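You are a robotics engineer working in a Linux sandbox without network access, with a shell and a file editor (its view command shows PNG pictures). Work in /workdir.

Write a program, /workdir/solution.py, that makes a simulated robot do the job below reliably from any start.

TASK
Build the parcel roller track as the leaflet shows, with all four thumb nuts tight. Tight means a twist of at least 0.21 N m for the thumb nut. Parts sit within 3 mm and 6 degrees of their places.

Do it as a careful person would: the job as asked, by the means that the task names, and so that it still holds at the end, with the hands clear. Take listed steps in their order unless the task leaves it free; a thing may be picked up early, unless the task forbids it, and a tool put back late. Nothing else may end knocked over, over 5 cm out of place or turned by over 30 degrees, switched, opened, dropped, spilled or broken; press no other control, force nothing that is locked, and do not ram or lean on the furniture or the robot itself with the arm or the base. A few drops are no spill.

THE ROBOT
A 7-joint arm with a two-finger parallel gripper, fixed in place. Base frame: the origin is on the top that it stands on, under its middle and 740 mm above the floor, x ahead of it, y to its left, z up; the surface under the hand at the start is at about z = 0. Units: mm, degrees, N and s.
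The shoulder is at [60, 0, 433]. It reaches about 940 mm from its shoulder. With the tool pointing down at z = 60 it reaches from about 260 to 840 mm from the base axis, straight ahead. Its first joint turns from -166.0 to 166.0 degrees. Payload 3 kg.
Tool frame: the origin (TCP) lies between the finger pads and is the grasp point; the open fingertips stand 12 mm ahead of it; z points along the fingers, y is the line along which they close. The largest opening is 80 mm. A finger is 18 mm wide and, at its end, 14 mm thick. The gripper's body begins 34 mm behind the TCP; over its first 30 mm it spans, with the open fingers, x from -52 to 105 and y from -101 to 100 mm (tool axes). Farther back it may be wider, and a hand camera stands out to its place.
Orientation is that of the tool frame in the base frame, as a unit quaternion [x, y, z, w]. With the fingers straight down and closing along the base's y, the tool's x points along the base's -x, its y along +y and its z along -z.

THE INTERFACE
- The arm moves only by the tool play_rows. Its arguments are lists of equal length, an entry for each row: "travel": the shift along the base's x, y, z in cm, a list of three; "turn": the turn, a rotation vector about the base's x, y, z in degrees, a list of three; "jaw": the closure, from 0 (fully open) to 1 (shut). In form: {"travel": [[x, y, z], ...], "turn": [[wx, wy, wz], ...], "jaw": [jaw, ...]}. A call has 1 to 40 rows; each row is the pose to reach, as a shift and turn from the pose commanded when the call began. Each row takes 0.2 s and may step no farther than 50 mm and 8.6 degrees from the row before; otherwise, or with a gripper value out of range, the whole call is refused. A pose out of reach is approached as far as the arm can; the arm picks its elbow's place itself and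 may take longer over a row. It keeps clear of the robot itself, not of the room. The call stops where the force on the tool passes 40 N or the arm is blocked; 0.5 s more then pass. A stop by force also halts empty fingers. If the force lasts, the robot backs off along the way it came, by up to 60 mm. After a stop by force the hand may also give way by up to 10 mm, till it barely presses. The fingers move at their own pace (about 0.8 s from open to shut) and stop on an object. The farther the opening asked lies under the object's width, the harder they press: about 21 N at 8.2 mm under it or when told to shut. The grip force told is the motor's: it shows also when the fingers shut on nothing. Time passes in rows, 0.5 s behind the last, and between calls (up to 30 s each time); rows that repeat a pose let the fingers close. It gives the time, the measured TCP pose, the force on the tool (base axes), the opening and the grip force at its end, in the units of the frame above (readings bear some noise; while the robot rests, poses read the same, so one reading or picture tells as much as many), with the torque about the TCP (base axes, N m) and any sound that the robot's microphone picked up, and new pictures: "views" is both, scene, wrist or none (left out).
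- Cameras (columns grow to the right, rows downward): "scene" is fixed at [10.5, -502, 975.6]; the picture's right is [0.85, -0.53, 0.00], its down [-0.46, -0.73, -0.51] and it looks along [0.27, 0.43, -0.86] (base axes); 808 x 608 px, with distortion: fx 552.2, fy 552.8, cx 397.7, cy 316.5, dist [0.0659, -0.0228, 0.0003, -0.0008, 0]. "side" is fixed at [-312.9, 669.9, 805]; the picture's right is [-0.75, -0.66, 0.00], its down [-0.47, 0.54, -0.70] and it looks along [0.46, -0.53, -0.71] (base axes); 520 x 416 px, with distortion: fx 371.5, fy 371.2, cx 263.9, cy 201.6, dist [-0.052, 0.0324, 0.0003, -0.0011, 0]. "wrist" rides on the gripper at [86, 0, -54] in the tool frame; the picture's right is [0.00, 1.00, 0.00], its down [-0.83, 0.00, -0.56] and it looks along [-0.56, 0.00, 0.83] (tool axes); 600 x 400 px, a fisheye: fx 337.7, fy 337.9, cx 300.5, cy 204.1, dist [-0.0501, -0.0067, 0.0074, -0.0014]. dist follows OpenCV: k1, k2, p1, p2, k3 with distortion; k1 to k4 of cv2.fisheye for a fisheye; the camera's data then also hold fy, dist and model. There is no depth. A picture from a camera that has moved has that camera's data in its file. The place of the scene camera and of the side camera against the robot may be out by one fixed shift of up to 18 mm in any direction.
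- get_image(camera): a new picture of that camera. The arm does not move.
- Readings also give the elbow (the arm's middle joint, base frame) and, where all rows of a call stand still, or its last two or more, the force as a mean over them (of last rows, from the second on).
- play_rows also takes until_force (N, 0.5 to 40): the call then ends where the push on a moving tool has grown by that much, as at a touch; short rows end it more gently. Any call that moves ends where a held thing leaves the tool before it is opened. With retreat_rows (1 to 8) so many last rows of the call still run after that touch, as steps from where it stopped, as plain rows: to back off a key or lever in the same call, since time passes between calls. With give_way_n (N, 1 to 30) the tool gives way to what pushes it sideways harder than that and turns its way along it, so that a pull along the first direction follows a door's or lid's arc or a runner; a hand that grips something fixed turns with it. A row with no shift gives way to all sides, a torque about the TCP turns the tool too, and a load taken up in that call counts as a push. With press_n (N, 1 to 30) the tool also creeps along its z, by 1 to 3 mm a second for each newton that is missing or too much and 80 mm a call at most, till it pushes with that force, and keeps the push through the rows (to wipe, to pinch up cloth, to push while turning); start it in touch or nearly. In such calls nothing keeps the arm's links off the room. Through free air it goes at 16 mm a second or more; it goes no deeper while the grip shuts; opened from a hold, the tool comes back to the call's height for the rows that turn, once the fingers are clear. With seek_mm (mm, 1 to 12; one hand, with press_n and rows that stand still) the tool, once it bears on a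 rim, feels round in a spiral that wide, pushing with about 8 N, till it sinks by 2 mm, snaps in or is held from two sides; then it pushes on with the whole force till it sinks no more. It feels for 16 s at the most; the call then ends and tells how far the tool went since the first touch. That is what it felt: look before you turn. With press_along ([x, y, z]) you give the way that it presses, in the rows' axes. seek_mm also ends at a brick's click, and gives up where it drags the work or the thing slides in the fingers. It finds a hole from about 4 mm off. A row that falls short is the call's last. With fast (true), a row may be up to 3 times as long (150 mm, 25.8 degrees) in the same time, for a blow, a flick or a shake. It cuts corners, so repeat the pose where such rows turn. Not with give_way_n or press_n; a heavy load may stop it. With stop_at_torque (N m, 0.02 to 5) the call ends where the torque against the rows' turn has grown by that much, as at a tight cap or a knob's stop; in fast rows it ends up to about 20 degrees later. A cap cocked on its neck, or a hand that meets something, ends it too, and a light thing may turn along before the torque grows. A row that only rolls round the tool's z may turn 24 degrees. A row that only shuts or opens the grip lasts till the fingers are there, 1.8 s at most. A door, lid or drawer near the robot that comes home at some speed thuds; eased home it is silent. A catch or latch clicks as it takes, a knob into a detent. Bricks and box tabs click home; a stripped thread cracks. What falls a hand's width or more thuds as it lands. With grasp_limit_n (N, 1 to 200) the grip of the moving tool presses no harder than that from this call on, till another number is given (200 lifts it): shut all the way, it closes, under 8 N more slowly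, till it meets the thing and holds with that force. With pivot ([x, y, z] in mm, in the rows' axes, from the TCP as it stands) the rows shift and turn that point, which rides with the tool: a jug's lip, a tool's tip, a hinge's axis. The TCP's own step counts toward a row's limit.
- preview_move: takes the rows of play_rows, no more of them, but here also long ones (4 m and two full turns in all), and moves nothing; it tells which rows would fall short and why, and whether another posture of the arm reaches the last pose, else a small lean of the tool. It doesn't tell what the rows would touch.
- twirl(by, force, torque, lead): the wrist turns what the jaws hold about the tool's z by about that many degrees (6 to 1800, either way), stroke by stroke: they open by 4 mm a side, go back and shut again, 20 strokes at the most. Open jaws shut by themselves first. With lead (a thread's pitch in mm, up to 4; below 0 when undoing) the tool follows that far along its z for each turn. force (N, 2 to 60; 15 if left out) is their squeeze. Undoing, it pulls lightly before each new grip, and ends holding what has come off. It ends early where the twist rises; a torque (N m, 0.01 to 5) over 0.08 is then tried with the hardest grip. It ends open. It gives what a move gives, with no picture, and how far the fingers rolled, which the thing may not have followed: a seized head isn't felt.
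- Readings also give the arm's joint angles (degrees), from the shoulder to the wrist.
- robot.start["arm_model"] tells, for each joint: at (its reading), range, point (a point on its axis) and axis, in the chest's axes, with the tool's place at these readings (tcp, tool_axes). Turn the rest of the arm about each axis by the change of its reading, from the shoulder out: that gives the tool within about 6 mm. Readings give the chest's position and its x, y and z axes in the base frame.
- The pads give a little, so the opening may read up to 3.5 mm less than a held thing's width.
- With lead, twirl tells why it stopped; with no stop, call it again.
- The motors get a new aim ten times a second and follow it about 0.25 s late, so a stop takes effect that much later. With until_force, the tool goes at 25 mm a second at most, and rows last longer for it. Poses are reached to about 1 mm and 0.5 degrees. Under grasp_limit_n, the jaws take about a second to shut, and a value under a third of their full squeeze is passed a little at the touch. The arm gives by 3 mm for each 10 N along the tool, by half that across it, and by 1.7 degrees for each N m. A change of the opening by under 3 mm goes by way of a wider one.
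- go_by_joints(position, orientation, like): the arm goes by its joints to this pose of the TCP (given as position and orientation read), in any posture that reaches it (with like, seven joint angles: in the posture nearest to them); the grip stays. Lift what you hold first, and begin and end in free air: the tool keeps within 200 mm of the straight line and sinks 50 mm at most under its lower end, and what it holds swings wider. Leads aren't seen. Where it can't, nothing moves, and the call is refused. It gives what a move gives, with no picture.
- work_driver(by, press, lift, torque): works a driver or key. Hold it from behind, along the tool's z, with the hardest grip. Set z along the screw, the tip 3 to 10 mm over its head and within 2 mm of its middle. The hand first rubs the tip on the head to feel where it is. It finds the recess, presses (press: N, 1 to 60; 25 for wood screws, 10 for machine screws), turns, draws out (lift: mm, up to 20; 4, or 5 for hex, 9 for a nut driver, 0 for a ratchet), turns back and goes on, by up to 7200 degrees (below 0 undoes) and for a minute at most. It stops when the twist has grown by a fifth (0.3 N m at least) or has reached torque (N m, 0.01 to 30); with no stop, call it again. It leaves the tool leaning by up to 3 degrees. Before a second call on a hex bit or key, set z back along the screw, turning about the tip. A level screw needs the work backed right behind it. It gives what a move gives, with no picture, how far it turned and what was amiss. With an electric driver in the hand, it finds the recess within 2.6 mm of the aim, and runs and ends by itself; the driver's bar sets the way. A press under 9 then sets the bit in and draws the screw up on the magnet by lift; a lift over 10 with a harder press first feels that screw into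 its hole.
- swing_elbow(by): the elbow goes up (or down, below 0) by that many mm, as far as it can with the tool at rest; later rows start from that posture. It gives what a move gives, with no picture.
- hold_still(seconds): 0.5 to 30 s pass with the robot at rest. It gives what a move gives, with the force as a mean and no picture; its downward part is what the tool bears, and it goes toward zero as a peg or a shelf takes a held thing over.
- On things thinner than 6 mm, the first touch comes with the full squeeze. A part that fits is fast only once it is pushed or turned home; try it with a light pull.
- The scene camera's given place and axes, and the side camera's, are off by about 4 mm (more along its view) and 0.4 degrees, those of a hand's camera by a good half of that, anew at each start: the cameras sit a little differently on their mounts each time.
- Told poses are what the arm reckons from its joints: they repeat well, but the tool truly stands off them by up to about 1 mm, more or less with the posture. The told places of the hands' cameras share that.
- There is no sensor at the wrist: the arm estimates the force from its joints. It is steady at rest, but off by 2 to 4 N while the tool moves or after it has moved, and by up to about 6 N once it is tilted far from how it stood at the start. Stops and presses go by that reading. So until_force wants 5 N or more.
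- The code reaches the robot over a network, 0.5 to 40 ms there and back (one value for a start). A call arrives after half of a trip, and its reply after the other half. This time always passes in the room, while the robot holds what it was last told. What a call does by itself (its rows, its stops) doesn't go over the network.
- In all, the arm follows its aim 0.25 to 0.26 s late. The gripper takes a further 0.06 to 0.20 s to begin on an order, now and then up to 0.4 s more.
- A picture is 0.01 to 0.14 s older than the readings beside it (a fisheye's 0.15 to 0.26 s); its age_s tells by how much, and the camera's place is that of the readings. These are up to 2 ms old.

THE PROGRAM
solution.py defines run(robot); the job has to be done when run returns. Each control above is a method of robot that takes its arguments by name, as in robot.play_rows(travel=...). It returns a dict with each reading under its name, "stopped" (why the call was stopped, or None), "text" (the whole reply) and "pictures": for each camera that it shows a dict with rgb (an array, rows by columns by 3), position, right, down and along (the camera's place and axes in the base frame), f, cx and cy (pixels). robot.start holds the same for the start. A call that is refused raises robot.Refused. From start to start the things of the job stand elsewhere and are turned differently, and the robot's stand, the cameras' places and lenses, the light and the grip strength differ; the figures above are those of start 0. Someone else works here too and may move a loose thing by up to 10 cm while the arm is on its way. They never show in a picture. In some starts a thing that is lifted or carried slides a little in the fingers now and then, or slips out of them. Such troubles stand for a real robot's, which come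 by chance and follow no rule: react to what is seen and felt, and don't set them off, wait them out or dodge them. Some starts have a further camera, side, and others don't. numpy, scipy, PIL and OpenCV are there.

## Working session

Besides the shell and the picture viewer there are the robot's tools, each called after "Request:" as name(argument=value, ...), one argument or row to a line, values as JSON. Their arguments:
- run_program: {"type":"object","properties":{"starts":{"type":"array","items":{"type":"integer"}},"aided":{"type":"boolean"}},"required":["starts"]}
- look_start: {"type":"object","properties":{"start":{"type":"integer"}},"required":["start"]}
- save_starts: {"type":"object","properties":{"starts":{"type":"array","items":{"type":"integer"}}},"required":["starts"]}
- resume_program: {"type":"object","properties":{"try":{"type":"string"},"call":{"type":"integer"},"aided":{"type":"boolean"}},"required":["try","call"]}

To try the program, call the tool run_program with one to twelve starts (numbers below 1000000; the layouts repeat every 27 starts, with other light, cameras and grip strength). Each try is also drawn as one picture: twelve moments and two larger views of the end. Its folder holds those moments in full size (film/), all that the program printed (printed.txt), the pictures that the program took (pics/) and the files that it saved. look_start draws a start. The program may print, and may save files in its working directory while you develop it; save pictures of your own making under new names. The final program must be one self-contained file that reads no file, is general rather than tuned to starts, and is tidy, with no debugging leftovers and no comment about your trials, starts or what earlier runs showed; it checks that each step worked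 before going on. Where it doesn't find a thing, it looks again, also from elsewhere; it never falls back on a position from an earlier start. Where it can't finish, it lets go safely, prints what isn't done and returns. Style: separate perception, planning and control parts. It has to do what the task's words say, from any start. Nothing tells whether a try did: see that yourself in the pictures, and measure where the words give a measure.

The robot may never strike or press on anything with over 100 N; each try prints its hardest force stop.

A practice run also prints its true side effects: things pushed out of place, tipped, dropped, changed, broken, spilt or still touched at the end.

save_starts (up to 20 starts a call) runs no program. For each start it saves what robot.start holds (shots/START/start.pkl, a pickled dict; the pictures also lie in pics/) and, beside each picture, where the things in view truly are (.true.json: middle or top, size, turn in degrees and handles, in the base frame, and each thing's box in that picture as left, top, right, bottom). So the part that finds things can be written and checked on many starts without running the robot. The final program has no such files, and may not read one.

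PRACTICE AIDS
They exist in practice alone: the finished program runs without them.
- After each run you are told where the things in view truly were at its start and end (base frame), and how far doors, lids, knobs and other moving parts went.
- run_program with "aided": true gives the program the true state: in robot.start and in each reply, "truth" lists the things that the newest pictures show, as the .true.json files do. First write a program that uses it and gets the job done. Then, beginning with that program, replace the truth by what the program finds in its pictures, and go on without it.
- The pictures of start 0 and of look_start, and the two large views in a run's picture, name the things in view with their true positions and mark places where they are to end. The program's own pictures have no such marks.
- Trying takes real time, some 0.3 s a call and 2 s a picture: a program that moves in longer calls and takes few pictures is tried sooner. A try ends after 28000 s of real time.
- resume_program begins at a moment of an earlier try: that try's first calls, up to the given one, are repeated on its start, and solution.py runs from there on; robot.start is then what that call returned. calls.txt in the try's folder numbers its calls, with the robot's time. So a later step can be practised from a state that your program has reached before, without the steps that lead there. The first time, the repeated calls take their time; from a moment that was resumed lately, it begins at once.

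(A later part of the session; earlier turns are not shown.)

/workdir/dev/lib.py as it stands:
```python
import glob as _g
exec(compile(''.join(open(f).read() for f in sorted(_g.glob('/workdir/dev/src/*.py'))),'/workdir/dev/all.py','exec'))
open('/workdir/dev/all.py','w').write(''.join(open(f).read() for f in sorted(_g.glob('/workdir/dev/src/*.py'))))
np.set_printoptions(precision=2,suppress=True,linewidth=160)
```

```bash
cd /workdir/dev; cat src/70_arm.py src/75_scout.py src/80_builder.py
```

```text
# ======================================================================================
# Control: the arm
# ======================================================================================

class Slip(Trouble):
    """A part has left the fingers."""

    def __init__(self, part):
        super().__init__(f"the {part.model.name} slipped out of the fingers")
        self.part = part


class Arm:
    """Moves the robot and keeps its latest readings; load is the held part in the tool's axes."""

    def __init__(self, robot):
        self.robot, self.calibration, self.load, self.held_at = robot, None, None, 0.0
        self.note(robot.start)
        self.jaw = 1 - self.opening / 80

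    def note(self, reply):
        self.tool = pose(reply["position"])
        self.tool[:3, :3] = Rotation.from_quat(reply["orientation"]).as_matrix()
        self.joints, self.opening = np.array(reply["joint angles"], float), reply["finger_gap"]
        if reply.get("stopped"):  # DEBUG
            print("   stop:", reply["stopped"][:110], self.tool[:3, 3].round(1))  # DEBUG
        if self.load and self.opening < max(self.held_at - 8, 1.5):
            lost, self.load = self.carried_part(), None
            raise Slip(lost)
        return reply

    def carried_part(self):
        return Part(self.load.model, self.tool @ self.load.where, self.load.model.stances[0])

    def rows(self, shifts, turns=None, **options):
        turns = np.zeros(np.shape(shifts)) if turns is None else turns
        return self.note(self.robot.play_rows(
            travel=(np.asarray(shifts) / 10).tolist(), turn=np.asarray(turns).tolist(),
            jaw=[self.jaw] * len(shifts), **options))

    def move(self, goal, step=25.0, **guards):
        """Moves the tool straight to a pose, and tells whether nothing stopped it."""
        shift, turn = goal[:3, 3] - self.tool[:3, 3], rotation_vector(goal @ inverse(self.tool))
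        count = int(np.clip(np.ceil(max(length(shift) / step, length(turn) / 8)), 1, 38))
        shares = np.minimum(np.arange(1, count + 2) / count, 1)[:, None]
        return not self.rows(shares * shift, shares * turn, **guards)["stopped"]

    def error(self, goal):
        return float(length(goal[:3, 3] - self.tool[:3, 3]))

    def settle(self, goal, within):
        """Works off the small error that a move leaves."""
        for _ in range(2):
            if self.error(goal) > within or length(rotation_vector(goal @ inverse(self.tool))) > within / 2:
                self.move(goal)

    def rise(self, height):
        """Lifts the tool straight up to a height."""
        if self.tool[2, 3] < height - 1:
            self.move(raised(self.tool, height - self.tool[2, 3]), 15)

    def wiggle(self, depth, radius):
        """Sinks in small circles, so that a held part finds its way past an edge."""
        rows = np.arange(1, 19)
        radii = radius * np.minimum(np.minimum(rows, 18 - rows) / 2, 1)
        shifts = np.c_[radii * np.cos(rows * np.pi / 3), radii * np.sin(rows * np.pi / 3), -depth * rows / 18]
        self.rows(np.vstack([shifts, shifts[-1]]), until_force=18)

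    def roll(self, by, push=0.0, **guards):
        """Rolls the tool about its z after a small push along it; tells if nothing stopped it."""
        axis = self.tool[:3, 2]
        angles = np.r_[np.linspace(0, by, 2 + int(abs(by) / 23)), by]
        return not self.rows(np.tile(push * axis, (len(angles), 1)), np.outer(angles, axis), **guards)["stopped"]

    def grip(self, opening):
        self.load = None
        self.jaw = float(np.clip(1 - opening / 80, 0, 1))
        self.rows(np.zeros((1, 3)))

    def look(self):
        reply = self.rows(np.zeros((1, 3)), views="wrist")
        view = View(reply["pictures"]["wrist"], self.tool, self.opening)
        return self.calibration.correct(view) if self.calibration else view

    def swing(self, joints):
        tool = link_frames(joints)[-1][0]
        if self.note(self.robot.go_by_joints(
                position=tool[:3, 3].tolist(), like=joints.tolist(),
                orientation=Rotation.from_matrix(tool[:3, :3]).as_quat().tolist()))["stopped"]:
            self.rows(np.zeros((2, 3)))
            raise Trouble("the arm was stopped on its way")

    def travel(self, goal, solids):
        """Brings the arm to a posture along a free route, in steps that the robot follows closely."""
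        hand, barred = hand_spheres(self.opening, self.load), []
        strides = np.array([45, 35, 45, 35, 40, 35, 70]) * (1 if self.load else 1.6)
        while len(barred) < 5:
            try:
                for start, end in plan_route(self.joints, goal, hand, solids, barred):
                    count = 1 + int(np.abs((end - start) / strides).max())
                    for joints in np.linspace(start, end, count + 1)[1:]:
                        self.swing(joints)
                return
            except self.robot.Refused:
                print("   refused", self.joints.round(), joints.round())  # DEBUG
                barred.append((self.joints, end))
        raise Trouble("the robot refuses every way")


# ======================================================================================
# Control: looking around
# ======================================================================================

class Scout:
    """Takes the pictures and keeps the scene up to date."""

    def __init__(self, arm):
        self.arm, self.scene, self.surveys = arm, None, 0

    @property
    def hand(self):
        return hand_spheres(self.arm.opening, self.arm.load)

    def look_from(self, lookouts, airspace=None):
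        views = []
        for joints in lookouts:
            if joints is not None:
                self.arm.travel(joints, airspace or self.scene.airspace())
                views.append(self.arm.look())
                if self.arm.load:
                    views[-1].cover += self.arm.carried_part().solids
        return views

    def overview(self):
        """Pictures from high up, from other places each time."""
        airspace = self.scene.airspace() if self.scene else [GROUND.grown(200)]
        tools = first_lookouts(wrapped(17 * self.surveys, 45))
        self.surveys += 1
        self.arm.grip(80)
        views = self.look_from([best_stance(tool, self.hand, airspace)[1] for tool in tools], airspace)
        if self.arm.calibration is None:
            self.arm.calibration = Calibration(views)
            views = [self.arm.calibration.correct(view) for view in views]
        return views

    def survey(self, steps):
        """Looks over the whole table for the frame and for the parts that the steps need."""
        views = self.overview()
        room = self.scene.room if self.scene else find_room(views)
        views += self.look_from(plan_survey(room, views[0], views, 9 + 4 * (self.surveys > 1)),
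                                [GROUND.grown(100)] + room.furniture)
        built = self.scene.built if self.scene else []
        room = find_room(views)
        scene = self.scene = Scene(room, find_frame(room, views, built), find_bare_table(room, views), built=built)
        for kind in KINDS:
            scene.loose += self.find(kind, sum(step.kind is kind for step in steps), room.table, TABLE_HALF, views)
        print("survey", descr(scene.frame), [f"{p.model.name[:2]}{p.support*100:.0f}" for p in scene.loose])  # DEBUG
        self.gauge()

    def find(self, kind, count, area, half, views):
        scene = self.scene
        known = scene.things() + OWN_BASE + [RED_CROSSBAR.moved(scene.frame)] * (kind is END_STOP)
        return find_parts(kind, count, area, half, views, scene.room.cover + scene.work(), known) if count else []

    def search(self, part):
        """Looks for a part around the place where it was last known, and tells if it found it."""
        spot, views = part.where[:3, 3] * (1, 1, 0), []
        for _ in range(2):
            eye = views[0].eye if views else None
            views += self.look_from([plan_look(self.scene, spot, 280, self.hand, other_eye=eye)[1]])
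        found = self.find(part.model, 1, pose(spot), (150, 150), views) if views else []
        print("   search", [(descr(p.where), round(p.support, 2)) for p in found])  # DEBUG
        self.scene.loose += found
        return bool(found)

    def gauge(self):
        """Measures where the frame stands now, and returns the views of it."""
        scene = self.scene
        views = self.look_from(plan_frame_looks(scene, self.hand))
        cover = scene.room.cover + solids_of(scene.loose)
        found = measure_frame(scene.frame, views, 5, cover, scene.built)
        print("   gauge", descr(inverse(scene.frame) @ found.where)[[0, 1, 3]], round(found.support, 2))  # DEBUG
        if found.support < FRAME_SUPPORT:
            views += self.look_from(plan_survey(scene.room, views[0], views, 4))
            scene.frame = find_frame(scene.room, views, scene.built)
            views = self.look_from(plan_frame_looks(scene, self.hand))
            found = measure_frame(scene.frame, views, 8, cover, scene.built)
        scene.frame = found.where
        return views

    def refresh(self, part, views):
        """Corrects a loose part's pose by the views; if they don't show it, it is searched for."""
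        cover = self.scene.room.cover + self.scene.things(part)
        found = examine(part, views, cover, 5)
        last = edge_support(part.model, found.where, views[-1:], cover)
        print("   see", descr(found.where), (found.where - part.where)[:3, 3], round(found.support, 2), round(last, 2))  # DEBUG
        if found.support < 0.7 * part.model.sure or last < 0.5 * part.model.sure:
            self.scene.loose.remove(part)
            self.search(part)
            raise Trouble(f"the {part.model.name} was not where it had been seen")
        part.where = found.where

    def locate(self, part, hover):
        """Looks at a loose part and its neighbours from close by, elsewhere than from hover."""
        kind, scene = part.model, self.scene
        eye = None if hover is None else apply(hover, CAMERA_MOUNT[:3, 3])
        targets = apply(part.where, kind.ends if kind.is_bar else [(0, 0, 0)])
        views = self.look_from([plan_look(scene, target, 150, self.hand, other_eye=eye)[1] for target in targets])
        if views:
            self.refresh(part, views)
        for other in scene.loose:
            if other is not part and gap(other.solids, *outline_spheres(kind, part.where)) < 40:
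                found = examine(other, views, scene.room.cover + scene.things(other), 0)
                if found.support > other.model.sure:
                    other.where = found.where
        return views

    def inspect(self, kind, seat, views):
        """The part that has been let go over a seat (in the frame's axes), as the views show it."""
        scene = self.scene
        others = [part for part in scene.built if not np.array_equal(part.where, seat)]
        cover = scene.room.cover + placed(FRAME.solids + solids_of(others), scene.frame)
        found = fit_seated(kind, scene.frame @ seat, views, cover)
        print("   seat", descr(inverse(scene.frame @ seat) @ found.where), round(found.support, 2))  # DEBUG
        return found


# ======================================================================================
# Control: the work
# ======================================================================================

SAFE_HEIGHT, NUT_TORQUE, MOST_SETBACKS = 135.0, 0.3, 8
HELD_SUPPORT, SEAT_SUPPORT = 0.2, 0.15


class Builder:
    """Carries out the leaflet's steps; todo are those still open, slack the nuts not yet tight."""

    def __init__(self, robot):
        self.arm = Arm(robot)
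        self.scout = Scout(self.arm)
        self.todo, self.slack, self.origin = leaflet_steps(), [], None

    @property
    def scene(self):
        return self.scout.scene

    def start(self, errand):
        self.arm.travel(errand.joints, self.scene.airspace())

    def approach(self, part, step):
        """Brings the open hand over a part, and returns the pick that suits what it sees there."""
        views = self.scout.locate(part, plan_fetch(self.scene, [part], step).hover)
        pick = plan_fetch(self.scene, [part], step)
        if not pick.part:
            raise Trouble(f"the hand cannot get at the {part.model.name}")
        print(f"   pick {pick.cost:.0f}", descr(inverse(pick.held))[[0, 2, 4]], round(tilt(pick.tool)), round(pick.opening), pick.joints.round())  # DEBUG
        self.arm.grip(pick.opening)
        self.start(pick)
        planned = part.where
        self.scout.refresh(part, views + [self.arm.look()])
        if part.offset_from(planned) > 8:
            raise Trouble(f"the {part.model.name} lies otherwise than planned for")
        correction = part.where @ inverse(planned)
        return replace(pick, way=[correction @ tool for tool in pick.way])

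    def take(self, pick):
        """Closes the fingers round a part and lifts it clear."""
        arm, part = self.arm, pick.part
        for tool in pick.way[:2]:
            arm.move(tool)
        if arm.move(pick.tool, 5, until_force=10) and arm.error(pick.tool) < 3:
            arm.settle(pick.tool, 0.9)
        miss = (inverse(arm.tool) @ pick.tool)[:3, 3]
        print("   miss", miss)  # DEBUG
        if length(miss) > 3.5:
            self.scene.felt += [Box(arm.tool @ pose((0, side * (pick.opening / 2 + 5), 10)), (0, 0, 0)) for side in (-1, 1)]
            self.withdraw(pick)
            raise Trouble(f"something was in the way of the fingers at the {part.model.name}")
        arm.grip(0)
        print("   gap", arm.opening)  # DEBUG
        if not max(pick.width - 4.5, 1.5) < arm.opening < pick.opening - 3:
            self.withdraw(pick)
            raise Trouble(f"the fingers missed the {part.model.name}")
        self.scene.loose.remove(part)
        self.scene.felt.clear()
        self.origin, arm.held_at = pick, pick.width
        arm.load = Part(part.model, shifted(pick.held, miss * (1, 0, 1)))
        for tool in plan_exit(self.scene, pick, arm.load):
            if not arm.move(tool, 12):
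                raise Trouble(f"the {part.model.name} does not come free")

    def withdraw(self, pick):
        """Opens the fingers and backs away along the way of a pick."""
        self.arm.grip(pick.opening)
        for tool in (pick.way[1], pick.hover):
            self.arm.move(tool, 15)

    def sight_load(self):
        """Checks by eye how the part sits in the fingers, and returns the view."""
        view = self.arm.look()
        seen = fit_held(self.arm.load, view)
        print("   held", descr(inverse(self.arm.load.where) @ seen.where), round(seen.support, 2))  # DEBUG
        if seen.support > HELD_SUPPORT:
            self.arm.load = seen
        return view

    def carry(self, step):
        """Brings the held part over its seat and returns the errand, unless the grip doesn't suit."""
        for _ in range(3):
            planned = self.arm.load
            errand = plan_place(self.scene, step, planned.where)
            if errand.hover is None:
                return None
            print(f"   place {errand.cost:.0f}", errand.drop, errand.joints.round())  # DEBUG
            self.start(errand)
            view = self.sight_load()
            cover = self.scene.room.cover + self.scene.work()[len(FRAME.solids):] + self.arm.carried_part().solids
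            print("   frame", round(edge_support(FRAME, self.scene.frame, [view], cover), 2))  # DEBUG
            if length(rotation_vector(self.arm.load.where @ inverse(planned.where))) < 5:
                return errand
        return None

    def insert(self, step, errand, offset):
        """Lowers the held part past its ledges, and tells whether it got down to its drop."""
        arm, seat = self.arm, self.scene.frame @ errand.seat @ pose(offset)

        def tool_at(height):
            return raised(seat, height) @ inverse(arm.load.where)

        def height():
            return arm.tool[2, 3] - tool_at(0)[2, 3]

        def sink(to):
            if height() > to + 0.8:
                arm.move(raised(arm.tool, to - height()), 4, until_force=12)
            return height() < to + 1.8

        entry = tool_at(max(step.ledges[0] + 2, errand.drop))
        arm.move(raised(entry, errand.way[0][2, 3] - entry[2, 3]))
        if not arm.move(entry, 6, until_force=15):
            return False
        arm.settle(entry, 0.6)
        for ledge in step.ledges:
            if ledge > errand.drop and sink(ledge + 2):
                arm.wiggle(min(7, height() - errand.drop), 1.5)
                print(f"   wiggled to {height() - ledge:.1f}")  # DEBUG
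                if step.kind.is_ring and height() > ledge - 2.5:
                    arm.rows(np.zeros((2, 3)), press_n=6, seek_mm=4, press_along=[0, 0, -1])
                    print(f"   sought to {height() - ledge:.1f}")  # DEBUG
                if height() > ledge - 2:
                    return False
        if not sink(errand.drop) and height() > step.ledges[-1] - 3:
            return False
        self.sight_load()
        ends = apply(inverse(seat) @ arm.carried_part().where, step.kind.ends)
        print("   ends", ends[:, 2] - errand.drop)  # DEBUG
        return ends[:, 2].max() < max(errand.drop + 3, step.ledges[-1] - 3)

    def deliver(self, step):
        """Puts the held part on its seat and returns that seat, or None if it won't go there."""
        arm = self.arm
        for shift in (0, 0, 3, -3, 6, -6) if step.kind.is_bar else (0, 0, 0):
            errand = self.carry(step)
            if errand is None:
                return None
            is_down = self.insert(step, errand, (shift, 0, 0))
            if is_down:
                arm.grip(errand.opening)
            arm.rise(errand.way[0][2, 3])
            if apart(arm.tool, errand.hover) > 10:
                arm.move(errand.hover)
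            if is_down:
                return errand.seat
            self.scout.gauge()
        return None

    def set_down(self):
        """Leaves the held part on the bare table, or else where it was taken from."""
        arm, opening = self.arm, self.origin.opening
        errand = plan_set_down(self.scene, arm.load, opening)
        errand = self.origin if errand.hover is None else errand
        print("   set down", errand.tool[:3, 3], round(tilt(errand.tool)))  # DEBUG
        self.start(errand)
        for tool in errand.way[:2]:
            arm.move(tool)
        arm.move(errand.tool, 5, until_force=10)
        part = arm.carried_part()
        self.withdraw(replace(errand, opening=opening))
        self.scout.search(part)

    def fit_part(self):
        """Fetches the next part and puts it in its place."""
        step, part = plan_next(self.scene, self.todo)
        if part is None:
            self.scout.survey(self.todo)
            raise Trouble(f"no {step.kind.name} was in sight")
        print(step.kind.name, step.seat[:3, 3])  # DEBUG
        self.take(self.approach(part, step))
        seat = self.deliver(step)
        if seat is None:
            raise Trouble(f"the {step.kind.name} has to be gripped anew")
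        self.todo.remove(step)
        self.scene.built.append(Part(step.kind, step.seat))
        self.slack += [step] * (step.kind is THUMB_NUT)
        self.check(step)

    def check(self, step):
        """Looks whether a step's part is in place, and reopens the step if it is not."""
        views = [self.arm.look()] + self.scout.gauge()
        found = self.scout.inspect(step.kind, step.seat, views)
        offset = found.offset_from(self.scene.frame @ step.seat)
        is_seen = found.support > SEAT_SUPPORT
        if is_seen and offset < step.play:
            return offset
        self.scene.built = [part for part in self.scene.built if part.where is not step.seat]
        self.todo.insert(0, step)
        self.slack = [other for other in self.slack if other is not step]
        if is_seen:
            self.scene.loose.append(found)
        else:
            self.scout.search(found)
        raise Trouble(f"the {step.kind.name} did not settle in its place")

    def run_down(self, errand):
        """Turns the nut between the fingers, stroke by stroke, till it resists again and again."""
        arm, first, stalls = self.arm, errand.tool @ pose(yaw=-errand.stroke / 2), 0
        for count in range(int(9 * 360 / errand.stroke)):
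            arm.roll(heading((inverse(arm.tool) @ first)[:3, 0]), (inverse(arm.tool) @ first)[2, 3])
            arm.settle(first, 1.0)
            arm.grip(0)
            if abs(arm.opening - THUMB_NUT.width) > 5:
                break
            stalls = 0 if arm.roll(errand.stroke, 0.6, stop_at_torque=NUT_TORQUE) else stalls + 1
            arm.grip(errand.opening)
            if stalls == 3:
                break
        print("   strokes", count + 1, errand.stroke, stalls, arm.opening, arm.joints.round())  # DEBUG
        return stalls == 3

    def tighten(self, step):
        arm, errand = self.arm, plan_spin(self.scene, self.scene.frame @ step.seat)
        if errand.hover is None:
            raise Trouble("the hand has no room to turn a nut")
        print("tighten", errand.stroke, errand.joints.round())  # DEBUG
        arm.grip(errand.opening)
        self.start(errand)
        arm.move(errand.way[0])
        arm.move(errand.tool, 5, until_force=12)
        has_stalled = arm.error(errand.tool) < 3 and self.run_down(errand)
        arm.grip(errand.opening)
        arm.roll(heading((inverse(arm.tool) @ errand.tool)[:3, 0]))
        arm.rise(errand.way[0][2, 3])
        arm.move(errand.hover)
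        if self.check(step) > 1.5 or not has_stalled:
            raise Trouble("a nut is not tight yet")
        self.slack.remove(step)

    def advance(self):
        if self.scene is None:
            self.scout.survey(self.todo)
        elif self.arm.load:
            self.set_down()
        elif self.slack:
            self.tighten(self.slack[0])
        else:
            self.fit_part()

    def recover(self, trouble):
        """Gets the hand clear after a setback, and looks for a part that has fallen."""
        if not self.arm.load:
            self.arm.grip(self.arm.opening + 4)
        self.arm.rise(SAFE_HEIGHT)
        if isinstance(trouble, Slip) and not self.scout.search(trouble.part):
            self.scout.survey(self.todo)

    def build(self):
        trouble, setbacks = None, 0
        while (self.todo or self.slack) and setbacks < MOST_SETBACKS:
            try:
                if trouble:
                    self.recover(trouble)
                trouble = None
                self.advance()
            except (Trouble, self.arm.robot.Refused) as error:
                print(f"Setback: {error}.")
                trouble, setbacks = error, setbacks + 1

    def finish(self):
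        """Lets go of what is held, takes the hand away and tells what is left undone."""
        try:
            if self.arm.load:
                self.set_down()
            self.arm.rise(SAFE_HEIGHT + 60)
        except (Trouble, self.arm.robot.Refused) as error:
            print(f"Setback: {error}.")
        for step in self.todo:
            print(f"Not done: a {step.kind.name} is not in its place.")
        for _ in self.slack:
            print("Not done: a thumb nut is not tight.")
        if not self.todo and not self.slack:
            print("The roller track is built and its four nuts are tight.")


def run(robot):
    builder = Builder(robot)
    builder.build()
    builder.finish()


def descr(T):  # DEBUG
    return np.r_[T[:3, 3], Rotation.from_matrix(T[:3, :3]).as_euler('ZYX', degrees=True)]  # DEBUG
np.set_printoptions(precision=1, suppress=True, linewidth=200)  # DEBUG
```

```bash
cd /workdir; ls runs | tail -5; ls runs/035_start10 | head; cat dev/util.py dev/truth.py dev/build.py
```

```text
033_start78
033_start79
033_start80
034_start0
035_start10
calls.txt
film
film.png
pics
printed.txt
solution.py
from lib import *
import json,glob,pickle,time
def pic(path):
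    p=json.load(open(path.replace('.png','.json'))); p['rgb']=cv2.imread(path)[:,:,::-1].copy(); return p
def told(p):
    T=pose(p['position']); T[:3,:3]=Rotation.from_matrix(np.array([p[n] for n in ('right','down','along')]).T).as_matrix(); return T@inverse(CAMERA_MOUNT)
def view(path,gap=80):
    p=pic(path); return View(p,told(p),gap)
def save(n,im): cv2.imwrite('/workdir/v/'+n+'.png',np.ascontiguousarray(np.clip(im,0,255).astype(np.uint8)[:,:,::-1]))
def overlay(view,items,scale=2,cover=()):
    im=cv2.resize(np.clip(view.image,0,255).astype(np.uint8),None,fx=scale,fy=scale,interpolation=cv2.INTER_CUBIC)
    for model,where in items:
        t=Trace(view,model,where,2,cover)
        if not len(t.points): continue
        o,w=t.nearest_edges()
        for u,a,b in zip(t.pixels,o,w):
            cv2.circle(im,tuple((((u+0.5)*scale-0.5)*8).astype(int)),8,(0,255,0) if abs(a)<1 and b>0.25 else (255,0,0),-1,cv2.LINE_AA,3)
    return im
def grid(ims,cols):
    ims=list(ims)
    while len(ims)%cols: ims.append(ims[0]*0)
    return np.vstack([np.hstack(ims[i:i+cols]) for i in range(0,len(ims),cols)])
def label(im,t):
    im=np.ascontiguousarray(np.clip(im,0,255).astype(np.uint8)); cv2.putText(im,str(t),(5,18),0,0.55,(255,0,255),2); return im
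def ortho(v,frame,xr,yr,res):
    X,Y=np.meshgrid(np.arange(*xr,res),np.arange(*yr,res)); P=apply(frame,np.stack([X,Y,0*X],-1)); return v.colours(v.project(P))
def descr(T):
    return np.r_[T[:3,3],Rotation.from_matrix(T[:3,:3]).as_euler('ZYX',degrees=True)]
def mdesc(M): return M[:3,3].round(2),rotation_vector(M@inverse(CAMERA_MOUNT)).round(2)
M0=twist((0,0,0,-.16,0,.04))@CAMERA_MOUNT; M0[:3,3]=(86.1,0.05,-53.85)
def v0(run,n,gap):
    p=pic(glob.glob(f'/workdir/runs/{run}_*/pics/{n}_wrist.png')[0]); s=pickle.load(open('/workdir/shots/0/start.pkl','rb'))
    v=View(p,shifted(told(p),s['position']-told(s['pictures']['wrist'])[:3,3]),gap); v.mount=M0; return v
from util import *
def things(i):
    out={}
    for f in sorted(glob.glob(f'/workdir/shots/{i}/pics/*.true.json')):
        for t in json.load(open(f))['things']: out[(t['name'],tuple(t['centre']))]=t
    return list(out.values())
def frame_of(i):
    t=[t for t in things(i) if t['name']=='track frame'][0]; return pose((*t['centre'][:2],0),t['yaw'])
RUNS={int(d.split('start')[-1]):d for d in sorted(glob.glob('/workdir/runs/01[12]_start*')+glob.glob('/workdir/runs/005_*'))}
def ringv(n):
    vs=[view(f) for f in sorted(glob.glob(RUNS[n]+"/pics/*_wrist.png"))[1:]]; c=Calibration(vs); return [c.correct(v) for v in vs]
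NAMED={k.name:k for k in (STEEL_ROLLER,BRAKE_ROLLER,END_STOP,KEEPER_BAR,GUIDE_RAIL,SPACER,THUMB_NUT)}
def true_parts(i):
    out=[]
    for t in things(i):
        k=NAMED.get(t['name'])
        if k: out.append(Part(k,pose(t['centre'],t['yaw']+(90 if k in(STEEL_ROLLER,BRAKE_ROLLER,END_STOP) else 0))))
    return out
def furnish(T,L): return [s.grown(4) for s in placed(FURNITURE,T)+[LEAFLET_BOARD.moved(L)]]
SURV={int(d.split('start')[-1]):d for d in sorted(glob.glob('/workdir/runs/03[123]_start*'))}
def survey(n):
    d=pickle.load(open(SURV[n]+'/survey.pkl','rb')); vs=[]
    for x in d['views']:
        v=View.__new__(View); v.__dict__.update(x); v.image=np.float32(v.image)*d['gain']; v.cover=placed(finger_solids(80),v.tool); v.fields={}; vs.append(v)
    if n==76:
        for v in vs: v.image=v.image/d['gain']; v.mount=CAMERA_MOUNT
        c=Calibration(vs[:5]); vs=[c.correct(v) for v in vs]
    return Room(d['table'],d['leaflet']),vs
import sys,glob
src=''.join(open(f).read() for f in sorted(glob.glob('/workdir/dev/src/*.py')))
args=[a for a in sys.argv[1:] if a!='final']
if 'final' in sys.argv: src=''.join(l for l in src.splitlines(True) if '# DEBUG' not in l)
for f in args: src+='\n\n'+open('/workdir/dev/'+f).read()
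open('/workdir/solution.py','w').write(src.rstrip('\n')+'\n')
```

```bash
cd /workdir; sed 's/; the commanded pose[^[]*/ /' runs/035_start10/printed.txt | cut -c1-170
```

```text
survey [354.9 146.6   0.  -92.9   0.   -0. ] ['gu67', 'gu61', 'ke65', 'ke62', 'br45', 'br37', 'st56', 'st56', 'st56', 'st55', 'st55', 'en51', 'th71', 'th70', 'th69', 'th6
   gauge [ 0.   0.3 -0.1] 0.54
steel roller [-140.    0.   34.]
   see [309.2 450.2  23.3  90.4  -0.3  -0. ] [ 0.   0.1 -0. ] 0.62 0.62
   pick 1 [-0.  4.  0.] 0 36 [ 62.  32.  -0. 132.   1.  16. -30.]
   see [309.4 450.3  23.3  90.3   0.1  -0. ] [ 0.2  0.1 -0.1] 0.57 0.53
   miss [-0.2  0.2  0.4]
   gap 29.4
   place 1 4 [ 42.  19.   1. 151.  -1.  10.  48.]
   held [ 0.1 -0.   0.1 -0.1  0.3 -0. ] 0.52
   frame 0.59
   wiggled to -4.7
   held [-0.2  0.  -0.3 -0.   0.4  0. ] 0.52
   ends [ 0.3 -0.9]
   gauge [-0.5  0.3  0.1] 0.57
   seat [-0.4 -0.4 -0.  -0.1 -0.   0. ] 0.58
steel roller [-56.   0.  34.]
   see [ 48.7 495.7  15.2 106.8   0.4   0. ] [-0.6  0.6 -0.3] 0.6 0.6
   pick 2 [-0.  4.  0.] 0 36 [ 92.  32.  -0. 134.   0.  14. -16.]
   see [ 48.8 495.7  15.3 107.    0.   -0. ] [ 0.2 -0.   0.1] 0.56 0.54
   miss [ 0.1 -0.1 -0.3]
   gap 29.4
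   place 1 4 [ 33.  16.   0. 160.  -2.   4.  38.]
   held [ 3.7  0.  -4.   0.   3.5  0. ] 0.41
   frame 0.56
   wiggled to -4.9
   held [-0.1  0.1  2.3  0.1 -1.8 -0. ] 0.45
   ends [0.2 5.1]
   gauge [ 0.2 -0.4 -0. ] 0.57
   place 1 4 [  34.   15.    1.  159.    7.    7. -149.]
   held [-0.5  0.   0.5  0.   0.1  0. ] 0.48
   frame 0.49
   wiggled to -4.7
   held [ 0.6 -0.1  0.6 -0.1 -1.   0. ] 0.52
   ends [-0.5  1.4]
   gauge [ 0.3  0.1 -0. ] 0.56
   seat [-0.7 -0.1 -1.3 -0.   0.4  0. ] 0.53
brake roller [28.  0. 34.]
   see [460.2 473.5  23.2  92.2   0.   -0. ] [-0.1 -0.   1. ] 0.6 0.6
   pick 4 [-0.  4.  0.] 0 36 [ 48.  42.   2. 109.  -2.  29. -41.]
   see [460.4 473.3  23.   92.4  -0.3  -0. ] [ 0.2 -0.2 -0.3] 0.51 0.46
   miss [-0.2  0.2 -0.2]
   gap 29.1
   place 2 4 [  22.   13.   -0.  168.   -0.   -1. -155.]
   held [0.2 0.  0.  0.1 0.4 0. ] 0.37
   frame 0.55
   wiggled to -4.5
   held [-0.1 -0.   0.1 -0.  -0.  -0. ] 0.35
   ends [1.  0.2]
   gauge [-0.2  0.   0.1] 0.55
   seat [ 0.2  0.5 -0.7 -0.1  0.5 -0. ] 0.52
brake roller [112.   0.  34.]
   see [549.5 463.9  14.7  92.3   0.4   0. ] [ 2.1  1.2 -4.7] 0.56 0.56
   pick 5 [ -0.   4. -12.] 12 36 [ 45.  56.   1.  82. -12.  51. -38.]
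   see [549.3 463.9  14.   92.2   0.    0. ] [-0.3 -0.  -0.6] 0.51 0.48
   miss [ 0.2 -0.3  3.9]
Setback: something was in the way of the fingers at the brake roller.
brake roller [112.   0.  34.]
   see [549.4 462.6  15.1  92.1  -0.3   0. ] [ 0.1 -1.2  1.1] 0.5 0.5
   pick 6 [22.  4.  0.] 0 36 [ 46.  52.  -1.  90.   2.  37. -48.]
   see [549.6 463.3  15.4  92.5   1.    0. ] [0.2 0.7 0.3] 0.46 0.48
   miss [0.2 0.2 1. ]
   gap 29.4
   place 3 4 [  6.  12.  -0. 168.  -1.  -1.  10.]
   held [ 0.7  0.2 -1.8 -0.5 -2.2  0. ] 0.57
   frame 0.55
   wiggled to -4.2
   held [-0.7 -0.   1.2 -0.3  1.   0. ] 0.44
   ends [3.9 0.5]
   gauge [ 0.2 -0.  -0.1] 0.55
   place 2 4 [  5.  12.   1. 168.  -0.   1.   8.]
   held [-0.5 -0.2  0.5  0.4  1.5  0. ] 0.62
   frame 0.56
   wiggled to -3.1
   stop: stopped in row 2: the force on the tool changed by as much as was asked [371.2  33.2  46.2]
   held [ 2.4  0.  -6.5  0.1 -0.7 -0. ] 0.43
   ends [-4.7 -2.7]
   gauge [-0.2 -0.1  0. ] 0.57
   seat [ 1.4 -0.7 -0.6  0.1 -0.2 -0. ] 0.58
steel roller [-98.   0.  34.]
   see [200.4 700.2  15.1   1.6   0.   -0. ] [ 0.1  0.8 -0.2] 0.67 0.67
   pick 9 [-0.  4.  0.] 0 36 [80. 57. -2. 82.  2. 42. 76.]
   see [200.2 700.3  14.8   1.5  -0.3  -0. ] [-0.2  0.1 -0.2] 0.59 0.54
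   miss [-0.1  0.1 -0.6]
   gap 29.1
   place 10 13 [ 38.  18.   0. 156.  -1.   7.  43.]
   held [-0.2  0.  -0.  -0.1  0.5 -0. ] 0.49
   frame 0.6
   held [-0.1 -0.   0.2  0.  -0.   0. ] 0.53
   ends [0.7 0.6]
   gauge [0.1 0.3 0. ] 0.6
   seat [-0.2 -0.6  0.1  0.1  0.4  0. ] 0.63
steel roller [-14.   0.  34.]
   see [408.8 438.8  23.3  91.1  -1.4  -0. ] [-0.6 -1.4  2.1] 0.66 0.66
   pick 10 [-0.  4.  0.] 1 36 [ 51.  36.   1. 123.   1.  20. -41.]
   see [409.1 439.3  23.2  90.7   0.4   0. ] [ 0.3  0.5 -0.1] 0.57 0.54
   miss [ 0.5  0.5 -0.4]
   gap 29.1
   place 11 13 [ 29.  14.  -0. 164.   1.   1.  31.]
   held [ 0.3  0.   0.1  0.  -0.4 -0. ] 0.53
   frame 0.59
   held [-0.1 -0.   0.1  0.   0.   0. ] 0.56
   ends [0.6 0.4]
   gauge [-0.1 -0.4 -0. ] 0.57
   seat [ 0.4 -0.4 -0.4  0.1  0.3  0. ] 0.58
steel roller [70.  0. 34.]
   see [111.  316.6  14.8  92.9  -0.1  -0. ] [ 0.5  0.1 -0.3] 0.6 0.6
   pick 13 [-0.  4.  0.] 0 36 [  81.   22.    0.  165.    1.   -7. -192.]
   see [110.7 316.7  15.3  92.9   0.1  -0. ] [-0.2  0.1  0.5] 0.53 0.49
   miss [ 0.  0. -0.]
   gap 29.4
   place 11 13 [  15.   12.    0.  170.    0.   -2. -162.]
   held [-0.3 -0.1  0.1  0.2  0.3  0. ] 0.52
   frame 0.54
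   held [ 0.   0.   0.2  0.1 -0.2 -0. ] 0.52
   ends [0.1 0.5]
   stop: stopped in row 1: the force on the tool passed its limit at 40 N (the readings are from after the stop); the c [350.1  76.7  56.8]
   gauge [-0.   0.3  0.1] 0.59
   seat [-0.4 -0.  -0.4  0.2  0.4  0. ] 0.56
end stop [147.   0.  55.]
   see [ 339.6  590.    23.  -179.7   -0.    -0. ] [ 5.7  0.4 -7.6] 0.48 0.48
   pick 4 [-0. 19.  0.] 0 17 [  63.   45.    1.  101.   -2.   34. -114.]
   see [ 345.2  590.1   21.2 -179.6   -0.    -0. ] [ 5.6  0.1 -1.8] 0.46 0.45
   miss [ 0.1 -0.1 -0.2]
   gap 7.6
   place 4 2 [  22.   21.  -30.  146. -147.  -19.  -35.]
   held [ 6.7 -0.1 -1.7  0.  10.9 -0. ] 0.37
   frame 0.54
   place 2 2 [  -6.    5.    6.  166.   -0.   20. -178.]
   held [ 5.  -0.1  7.  -0.  -7.1  0.2] 0.47
   frame 0.53
   place 3 2 [   3.    6.   -2.  169.    4.    9. -180.]
   held [-0.1 -0.2  0.2 -0.1 -0.2  0.2] 0.47
   frame 0.54
   wiggled to -3.3
   held [ 0.1 -0.  -4.4 -0.1  6.2  0. ] 0.49
   ends [  3.2 -11.8]
   gauge [ 0.2 -0.1 -0. ] 0.58
   seat [ 2.9 -0.3  5.  -0.2 -3.9 -0.9] 0.6
Setback: the end stop did not settle in its place.
end stop [147.   0.  55.]
   see [352.7   1.4  53.7  -3.   -3.9  -0.9] [ 1.9  2.2 -6.3] 0.63 0.63
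   pick 9 [  0.  19. -24.] 20 17 [  2.  10.  -2. 158.   1.  33.   2.]
   see [350.6  -0.9  59.1  -2.9  -3.9  -0.9] [-2.1 -2.3  5.4] 0.5 0.64
   miss [ 0.4  0.4 -0.1]
   gap 7.6
   place 1 2 [ -9.   8.   8. 159.  -0.  37.   2.]
   held [ 0.7 -0.1 -0.3 -0.1 -0.2  0.1] 0.62
   frame 0.49
   wiggled to -5.1
   held [-0.1  0.   0.3 -0.   0.2 -0.1] 0.7
   ends [0.6 0. ]
   gauge [-0.1  0.1  0. ] 0.62
   seat [-0.7 -1.1 -0.9  0.1 -0.3 -0.9] 0.62
keeper bar [  0. -78.  42.]
   see [375.8 -92.4  19.1  -0.3  -0.5   4.8] [ 1.1  0.1 -1.9] 0.73 0.81
   pick 19 [ 65.   4. -12.] 12 28 [-16.  25.   2. 144.   2.  23. -17.]
   see [375.8 -92.4  18.7  -0.2  -0.3   5.6] [-0.   0.  -0.4] 0.72 0.71
   stop: stopped in row 10: the force on the tool changed by as much as was asked [444.1 -94.5  38.2]
   miss [ 0.1 -0.  15.6]
Setback: something was in the way of the fingers at the keeper bar.
keeper bar [  0. -78.  42.]
   see [375.8 -92.3  18.9  -0.3  -0.1  10.3] [0.  0.2 0.2] 0.7 0.79
   pick 18 [-0.   6.5  0. ] 10 28 [-51.  22.  25. 162.  -1.   3. -26.]
   see [375.8 -92.2  18.6  -0.2   0.1  10.9] [-0.   0.  -0.3] 0.68 0.63
   stop: stopped in row 11: the force on the tool changed by as much as was asked [375.2 -97.   38.9]
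   miss [-0.7  0.9 14.3]
Setback: something was in the way of the fingers at the keeper bar.
keeper bar [  0. -78.  42.]
   see [375.8 -92.1  18.5  -0.4  -0.7  12.1] [ 0.   0.1 -0.1] 0.67 0.82
   pick 14 [-0.  4.  0.] 12 28 [-55.  24.  28. 161.  -2.   3. -28.]
   see [375.8 -92.2  18.7  -0.3  -0.5  11.9] [-0.  -0.1  0.2] 0.66 0.65
   stop: stopped in row 13: the force on the tool changed by as much as was asked [376.  -93.3  24. ]
   miss [ 0.3 -0.   1.4]
   gap 18.2
Setback: the keeper bar slipped out of the fingers.
   search [(array([376.5, -89. ,  19.2, 179.5,  -0.4,   2.2]), 0.67)]
keeper bar [  0. -78.  42.]
   see [376.5 -88.9  19.9 179.5  -0.3  -2. ] [-0.   0.2  0.7] 0.72 0.58
   pick 15 [ 65.   4. -12.] 12 28 [-13.  25.  -0. 144.  -2.  23. -11.]
   see [376.5 -89.   20.3 179.5  -0.5  -3.2] [ 0.  -0.1  0.3] 0.71 0.71
   miss [ 0.2 -0.8 -0.1]
   gap 18.2
   place 2 22 [ 39.  15.   1. 161. -37.  15. -10.]
   held [-0.   0.1 -1.  -0.   0.1 -0. ] 0.66
   frame 0.62
   wiggled to -4.7
   wiggled to -4.4
   held [ 0.   0.1 -0.1 -0.1  0.1 -0. ] 0.71
   ends [ 0.3 -1. ]
   gauge [ 0.2 -0.1 -0.1] 0.6
   seat [ 0.6  0.2 -0.4  0.2  0.  -1.2] 0.64
keeper bar [ 0. 78. 42.]
   see [ 368.4 -132.3   20.4    1.1   -0.1   -1.6] [-0.3  0.1  0. ] 0.63 0.67
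   pick 4 [-0.  4.  0.] 2 28 [-17.  21.   0. 162.  22.  -4. -40.]
   see [ 368.  -132.4   20.4    1.1    0.3   -2.8] [-0.4 -0.1 -0. ] 0.64 0.69
   miss [ 0.1 -0.2 -0.4]
   gap 18.2
   place 1 22 [ 20.  21.   0. 153.  -2.   6. -65.]
   held [-0.   0.  -0.9 -0.  -0.3  0. ] 0.68
   frame 0.51
   wiggled to -4.4
   wiggled to -5.0
   held [ 0.   0.  -0.4  0.   0.3  0. ] 0.84
   ends [ 0.6 -1.5]
   gauge [-0.4  0.   0. ] 0.56
   seat [-0.9 -0.3 -0.3  0.1 -0.1  1.2] 0.68
spacer [-172.  -78.   54.]
   see [ 303.  -294.1   18.4   -0.     0.    -0. ] [ 1.1 -1.   0.1] 0.69 0.69
   pick 1 [ 0. 11.  0.] 0 27 [-51.  22.   0. 156.  -1.   3. -50.]
   see [ 302.9 -293.9   17.7   -0.     0.    -0. ] [-0.1  0.2 -0.7] 0.68 0.69
   miss [ 0.1 -0.2  0.4]
   gap 16.2
   place 0 2 [ 55.  17.   0. 155.  -0.   8.  88.]
   held [-0.4 -0.   0.6 -0.   0.2 -0. ] 0.71
   frame 0.53
   wiggled to -5.2
   wiggled to -4.4
   held [-0.1  0.   0.   0.   0.1 -0. ] 0.6
   ends [-0.2 -0.2]
   gauge [ 0.1 -0.3 -0. ] 0.55
   seat [-0.1  0.9 -0.1 -0.   0.  -0. ] 0.55
spacer [-172.   78.   54.]
   see [ 352.9 -295.    18.7   -0.     0.    -0. ] [-0.3 -0.2  0.5] 0.72 0.72
   pick 1 [ 0. 11.  0.] 0 27 [-45.  24.  -0. 150.   0.   6. -46.]
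   see [ 352.9 -294.8   18.3   -0.     0.    -0. ] [ 0.   0.3 -0.5] 0.72 0.72
   miss [ 0.  -0.1 -0.6]
   gap 17.1
   place 0 2 [ 39.  26.   0. 137.  -0.  17.  92.]
   held [-0.3  0.  -0.3 -0.   0.2  0. ] 0.63
   frame 0.52
   wiggled to -4.2
   wiggled to -5.6
   held [ 0.  -0.  -0.  -0.   0.2  0. ] 0.5
   ends [0.3 0.3]
   gauge [ 0.2 -0.  -0. ] 0.55
   seat [-0.2 -0.2  0.2 -0.  -0.  -0. ] 0.56
spacer [172. -78.  54.]
   see [ 416.  -400.4   10.3   -0.     0.    -0. ] [0.7 0.8 1.9] 0.66 0.66
   pick 4 [ 0. 11.  0.] 0 27 [-50.  35.   1. 127.  -2.  19. -47.]
   see [ 416.  -400.2    9.9   -0.     0.    -0. ] [ 0.   0.2 -0.4] 0.66 0.65
   miss [-0.1 -0.3  0.2]
   gap 16.2
   place 4 2 [ -2.  15.  13. 163. 132.  -5.  31.]
   held [-0.3 -0.  -0.9 -0.  -0.2  0. ] 0.56
   frame 0.27
   wiggled to -5.7
   wiggled to -4.2
   held [-0.  -0.   0.   0.   0.1 -0. ] 0.5
   ends [-0.8 -0.8]
   gauge [-0.2  0.  -0.1] 0.57
   seat [-0.1  0.5  0.4  0.   0.  -0. ] 0.53
spacer [172.  78.  54.]
   see [ 165.1 -295.4   10.5   -0.     0.    -0. ] [ 0.4 -0.4 -0.3] 0.68 0.68
   pick 3 [ 0. 11.  0.] 0 27 [ -70.   21.   -0.  166.   -1.   -7. -110.]
   see [ 165.5 -295.7   10.1   -0.     0.    -0. ] [ 0.3 -0.3 -0.3] 0.58 0.55
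   miss [ 0.1 -0.  -0.2]
   gap 17.1
   place 1 2 [ -5.  15.   0. 160.  -1.   5.  90.]
   held [ 0.2 -0.   0.2 -0.   0.1 -0. ] 0.62
   frame 0.55
   wiggled to -4.9
   wiggled to -5.1
   held [ 0.4 -0.  -0.3 -0.  -0.2  0.1] 0.59
   ends [-0.2 -0.2]
   gauge [0. 0. 0.] 0.57
   seat [-0.1 -0.2  0.7 -0.  -0.   0. ] 0.6
guide rail [  0. -78.  70.]
   see [ 370.3 -175.7   23.6    0.2    0.     0.5] [ 1.3  0.2 -2.3] 0.52 0.44
   pick 5 [-0.  4.  0.] 0 28 [-31.  21.   1. 160.   1.   0. -30.]
   see [ 370.4 -175.8   23.6    0.2   -0.     0.8] [ 0.  -0.1  0. ] 0.51 0.49
   miss [-0.4  0.1 -0.1]
   gap 18.5
   place 3 1 [  41.   23.  -15.  149. -146.  -11.  -94.]
   held [-0.   0.  -1.6 -0.1 -1.1  0. ] 0.6
   frame 0.5
   wiggled to -4.9
   wiggled to -5.0
   held [ 0.  -0.  -0.5  0.1 -0.1  0. ] 0.64
   ends [-2.   0.7]
   gauge [-0.1 -0.5 -0. ] 0.57
   seat [ 0.4 -0.3 -0.4  0.2 -0.1 -1.5] 0.53
guide rail [ 0. 78. 70.]
   see [ 370.3 -217.8   23.     0.2    0.    -1.2] [ 1.1 -0.2 -2.3] 0.55 0.62
   pick 1 [-0.  4.  0.] 1 28 [-31.  22.  -3. 156.   1.   1. -35.]
   see [ 370.3 -217.9   23.1    0.1   -0.2   -0.8] [-0.  -0.1  0.2] 0.57 0.63
   miss [-0.1  0.3  0.2]
   gap 18.5
   place 0 1 [ 20.  20.   0. 154.  -1.   6. -65.]
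   held [-0.  -0.  -1.2  0.1 -0.2  0. ] 0.73
   frame 0.53
   wiggled to -4.6
   wiggled to -4.6
   held [ 0.   0.  -0.3  0.   0.2 -0. ] 0.77
   ends [ 0.6 -0.5]
   gauge [0.3 0.2 0.1] 0.57
   seat [ 0.3  0.4 -0.4  0.1 -0.1  0.1] 0.61
thumb nut [-172.   -78.    83.5]
   see [ 233.8 -390.5    6.4   -0.    -0.     0. ] [ 0.9 -0.4 -1.5] 0.69 0.69
   pick 2 [-0.  10.5  0. ] 0 37 [-67.  27.   0. 147.  -1.   6. -65.]
   see [ 233.8 -390.9    7.2   -0.    -0.     0. ] [-0.  -0.4  0.8] 0.67 0.67
   miss [ 0.   0.2 -0.3]
   gap 26.9
   place 0 8 [ 62.  18.  -4. 155.  11.   7. 100.]
   held [ 0.2  0.  -0.2 -0.  -0.2 -0. ] 0.66
   frame 0.5
   wiggled to -5.2
   held [ 0.1  0.  -0.1  0.   0.  -0. ] 0.67
   ends [0.1 0.1]
   gauge [ 0.  -0.1  0.1] 0.59
   seat [-0.4  0.6  7.3  0.   0.  -0. ] 0.68
tighten 120 [ 55.  17.  -0. 155.   0.   8.  40.]
   stop: stopped in row 4: the torque grew by the amount asked [284.8 322.1  93.6]
   stop: stopped in row 4: the torque grew by the amount asked [284.8 322.   94.4]
   stop: stopped in row 4: the torque grew by the amount asked [285.7 323.1  93.5]
   strokes 21 120 3 35.0 [ 53.  26.   0. 153.  -9.   1.   8.]
   gauge [-0.4 -0.2  0.1] 0.57
   seat [-0.1  0.4  0.   0.  -0.  -0. ] 0.61
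thumb nut [-172.    78.    83.5]
   see [ 541.6 -367.5    6.6   -0.    -0.     0. ] [ 0.6  0.4 -0.7] 0.67 0.67
   pick 2 [-0.  10.5  0. ] 0 37 [-36.  42.  -1. 111.   2.  26. -78.]
   see [ 541.6 -367.6    6.8   -0.    -0.     0. ] [ 0.  -0.1  0.3] 0.68 0.7
   miss [ 0.  -0.   0.6]
   gap 26.9
   place 1 8 [ 52.  27. -10. 136.  15.  18. 102.]
   held [ 0.4 -0.   0.6 -0.   0.1 -0. ] 0.68
   frame 0.48
   wiggled to -4.1
   stop: stopped in row 2: the force on the tool changed by as much as was asked [440.8 315.  101.1]
   held [ 0.1  0.   0.  -0.  -0.1  0. ] 0.69
   ends [-0.8 -0.8]
   gauge [-0.1 -0.5  0.1] 0.59
   seat [-0.1  0.6  7.5  0.  -0.  -0. ] 0.67
tighten 120 [ 41.  26.  -1. 137.   2.  18.  38.]
   stop: stopped in row 4: the torque grew by the amount asked [439.3 315.1  93.4]
   stop: stopped in row 3: the torque grew by the amount asked [439.4 314.8  94.5]
   stop: stopped in row 3: the torque grew by the amount asked [439.8 314.8  94.3]
   strokes 21 120 3 35.3 [ 32.  32.   6. 135. -14.  13.   2.]
   gauge [ 0.2  0.2 -0.1] 0.59
   seat [-0.5  0.3  0.1  0.  -0.  -0. ] 0.64
thumb nut [172.  -78.   83.5]
   see [ 397.1 -279.6   14.6   -0.     0.     0. ] [ 1.2  0.3 -1.3] 0.0 0.66
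   search [(array([ 396.9, -280.1,   14.4,    0. ,    0. ,    0. ]), 0.68)]
Setback: the thumb nut was not where it had been seen.
thumb nut [172.  -78.   83.5]
   see [ 396.7 -279.7   14.2    0.     0.     0. ] [-0.2  0.4 -0.2] 0.0 0.67
   search [(array([ 396.7, -280.2,   14.8,    0. ,    0. ,   -0. ]), 0.63)]
Setback: the thumb nut was not where it had been seen.
thumb nut [172.  -78.   83.5]
   see [ 396.8 -279.7   14.3    0.    -0.     0. ] [ 0.2  0.5 -0.6] 0.0 0.67
   search [(array([ 396.8, -280.1,   14.5,    0. ,    0. ,    0. ]), 0.67)]
Setback: the thumb nut was not where it had been seen.
Not done: a thumb nut is not in its place.
Not done: a thumb nut is not in its place.
```

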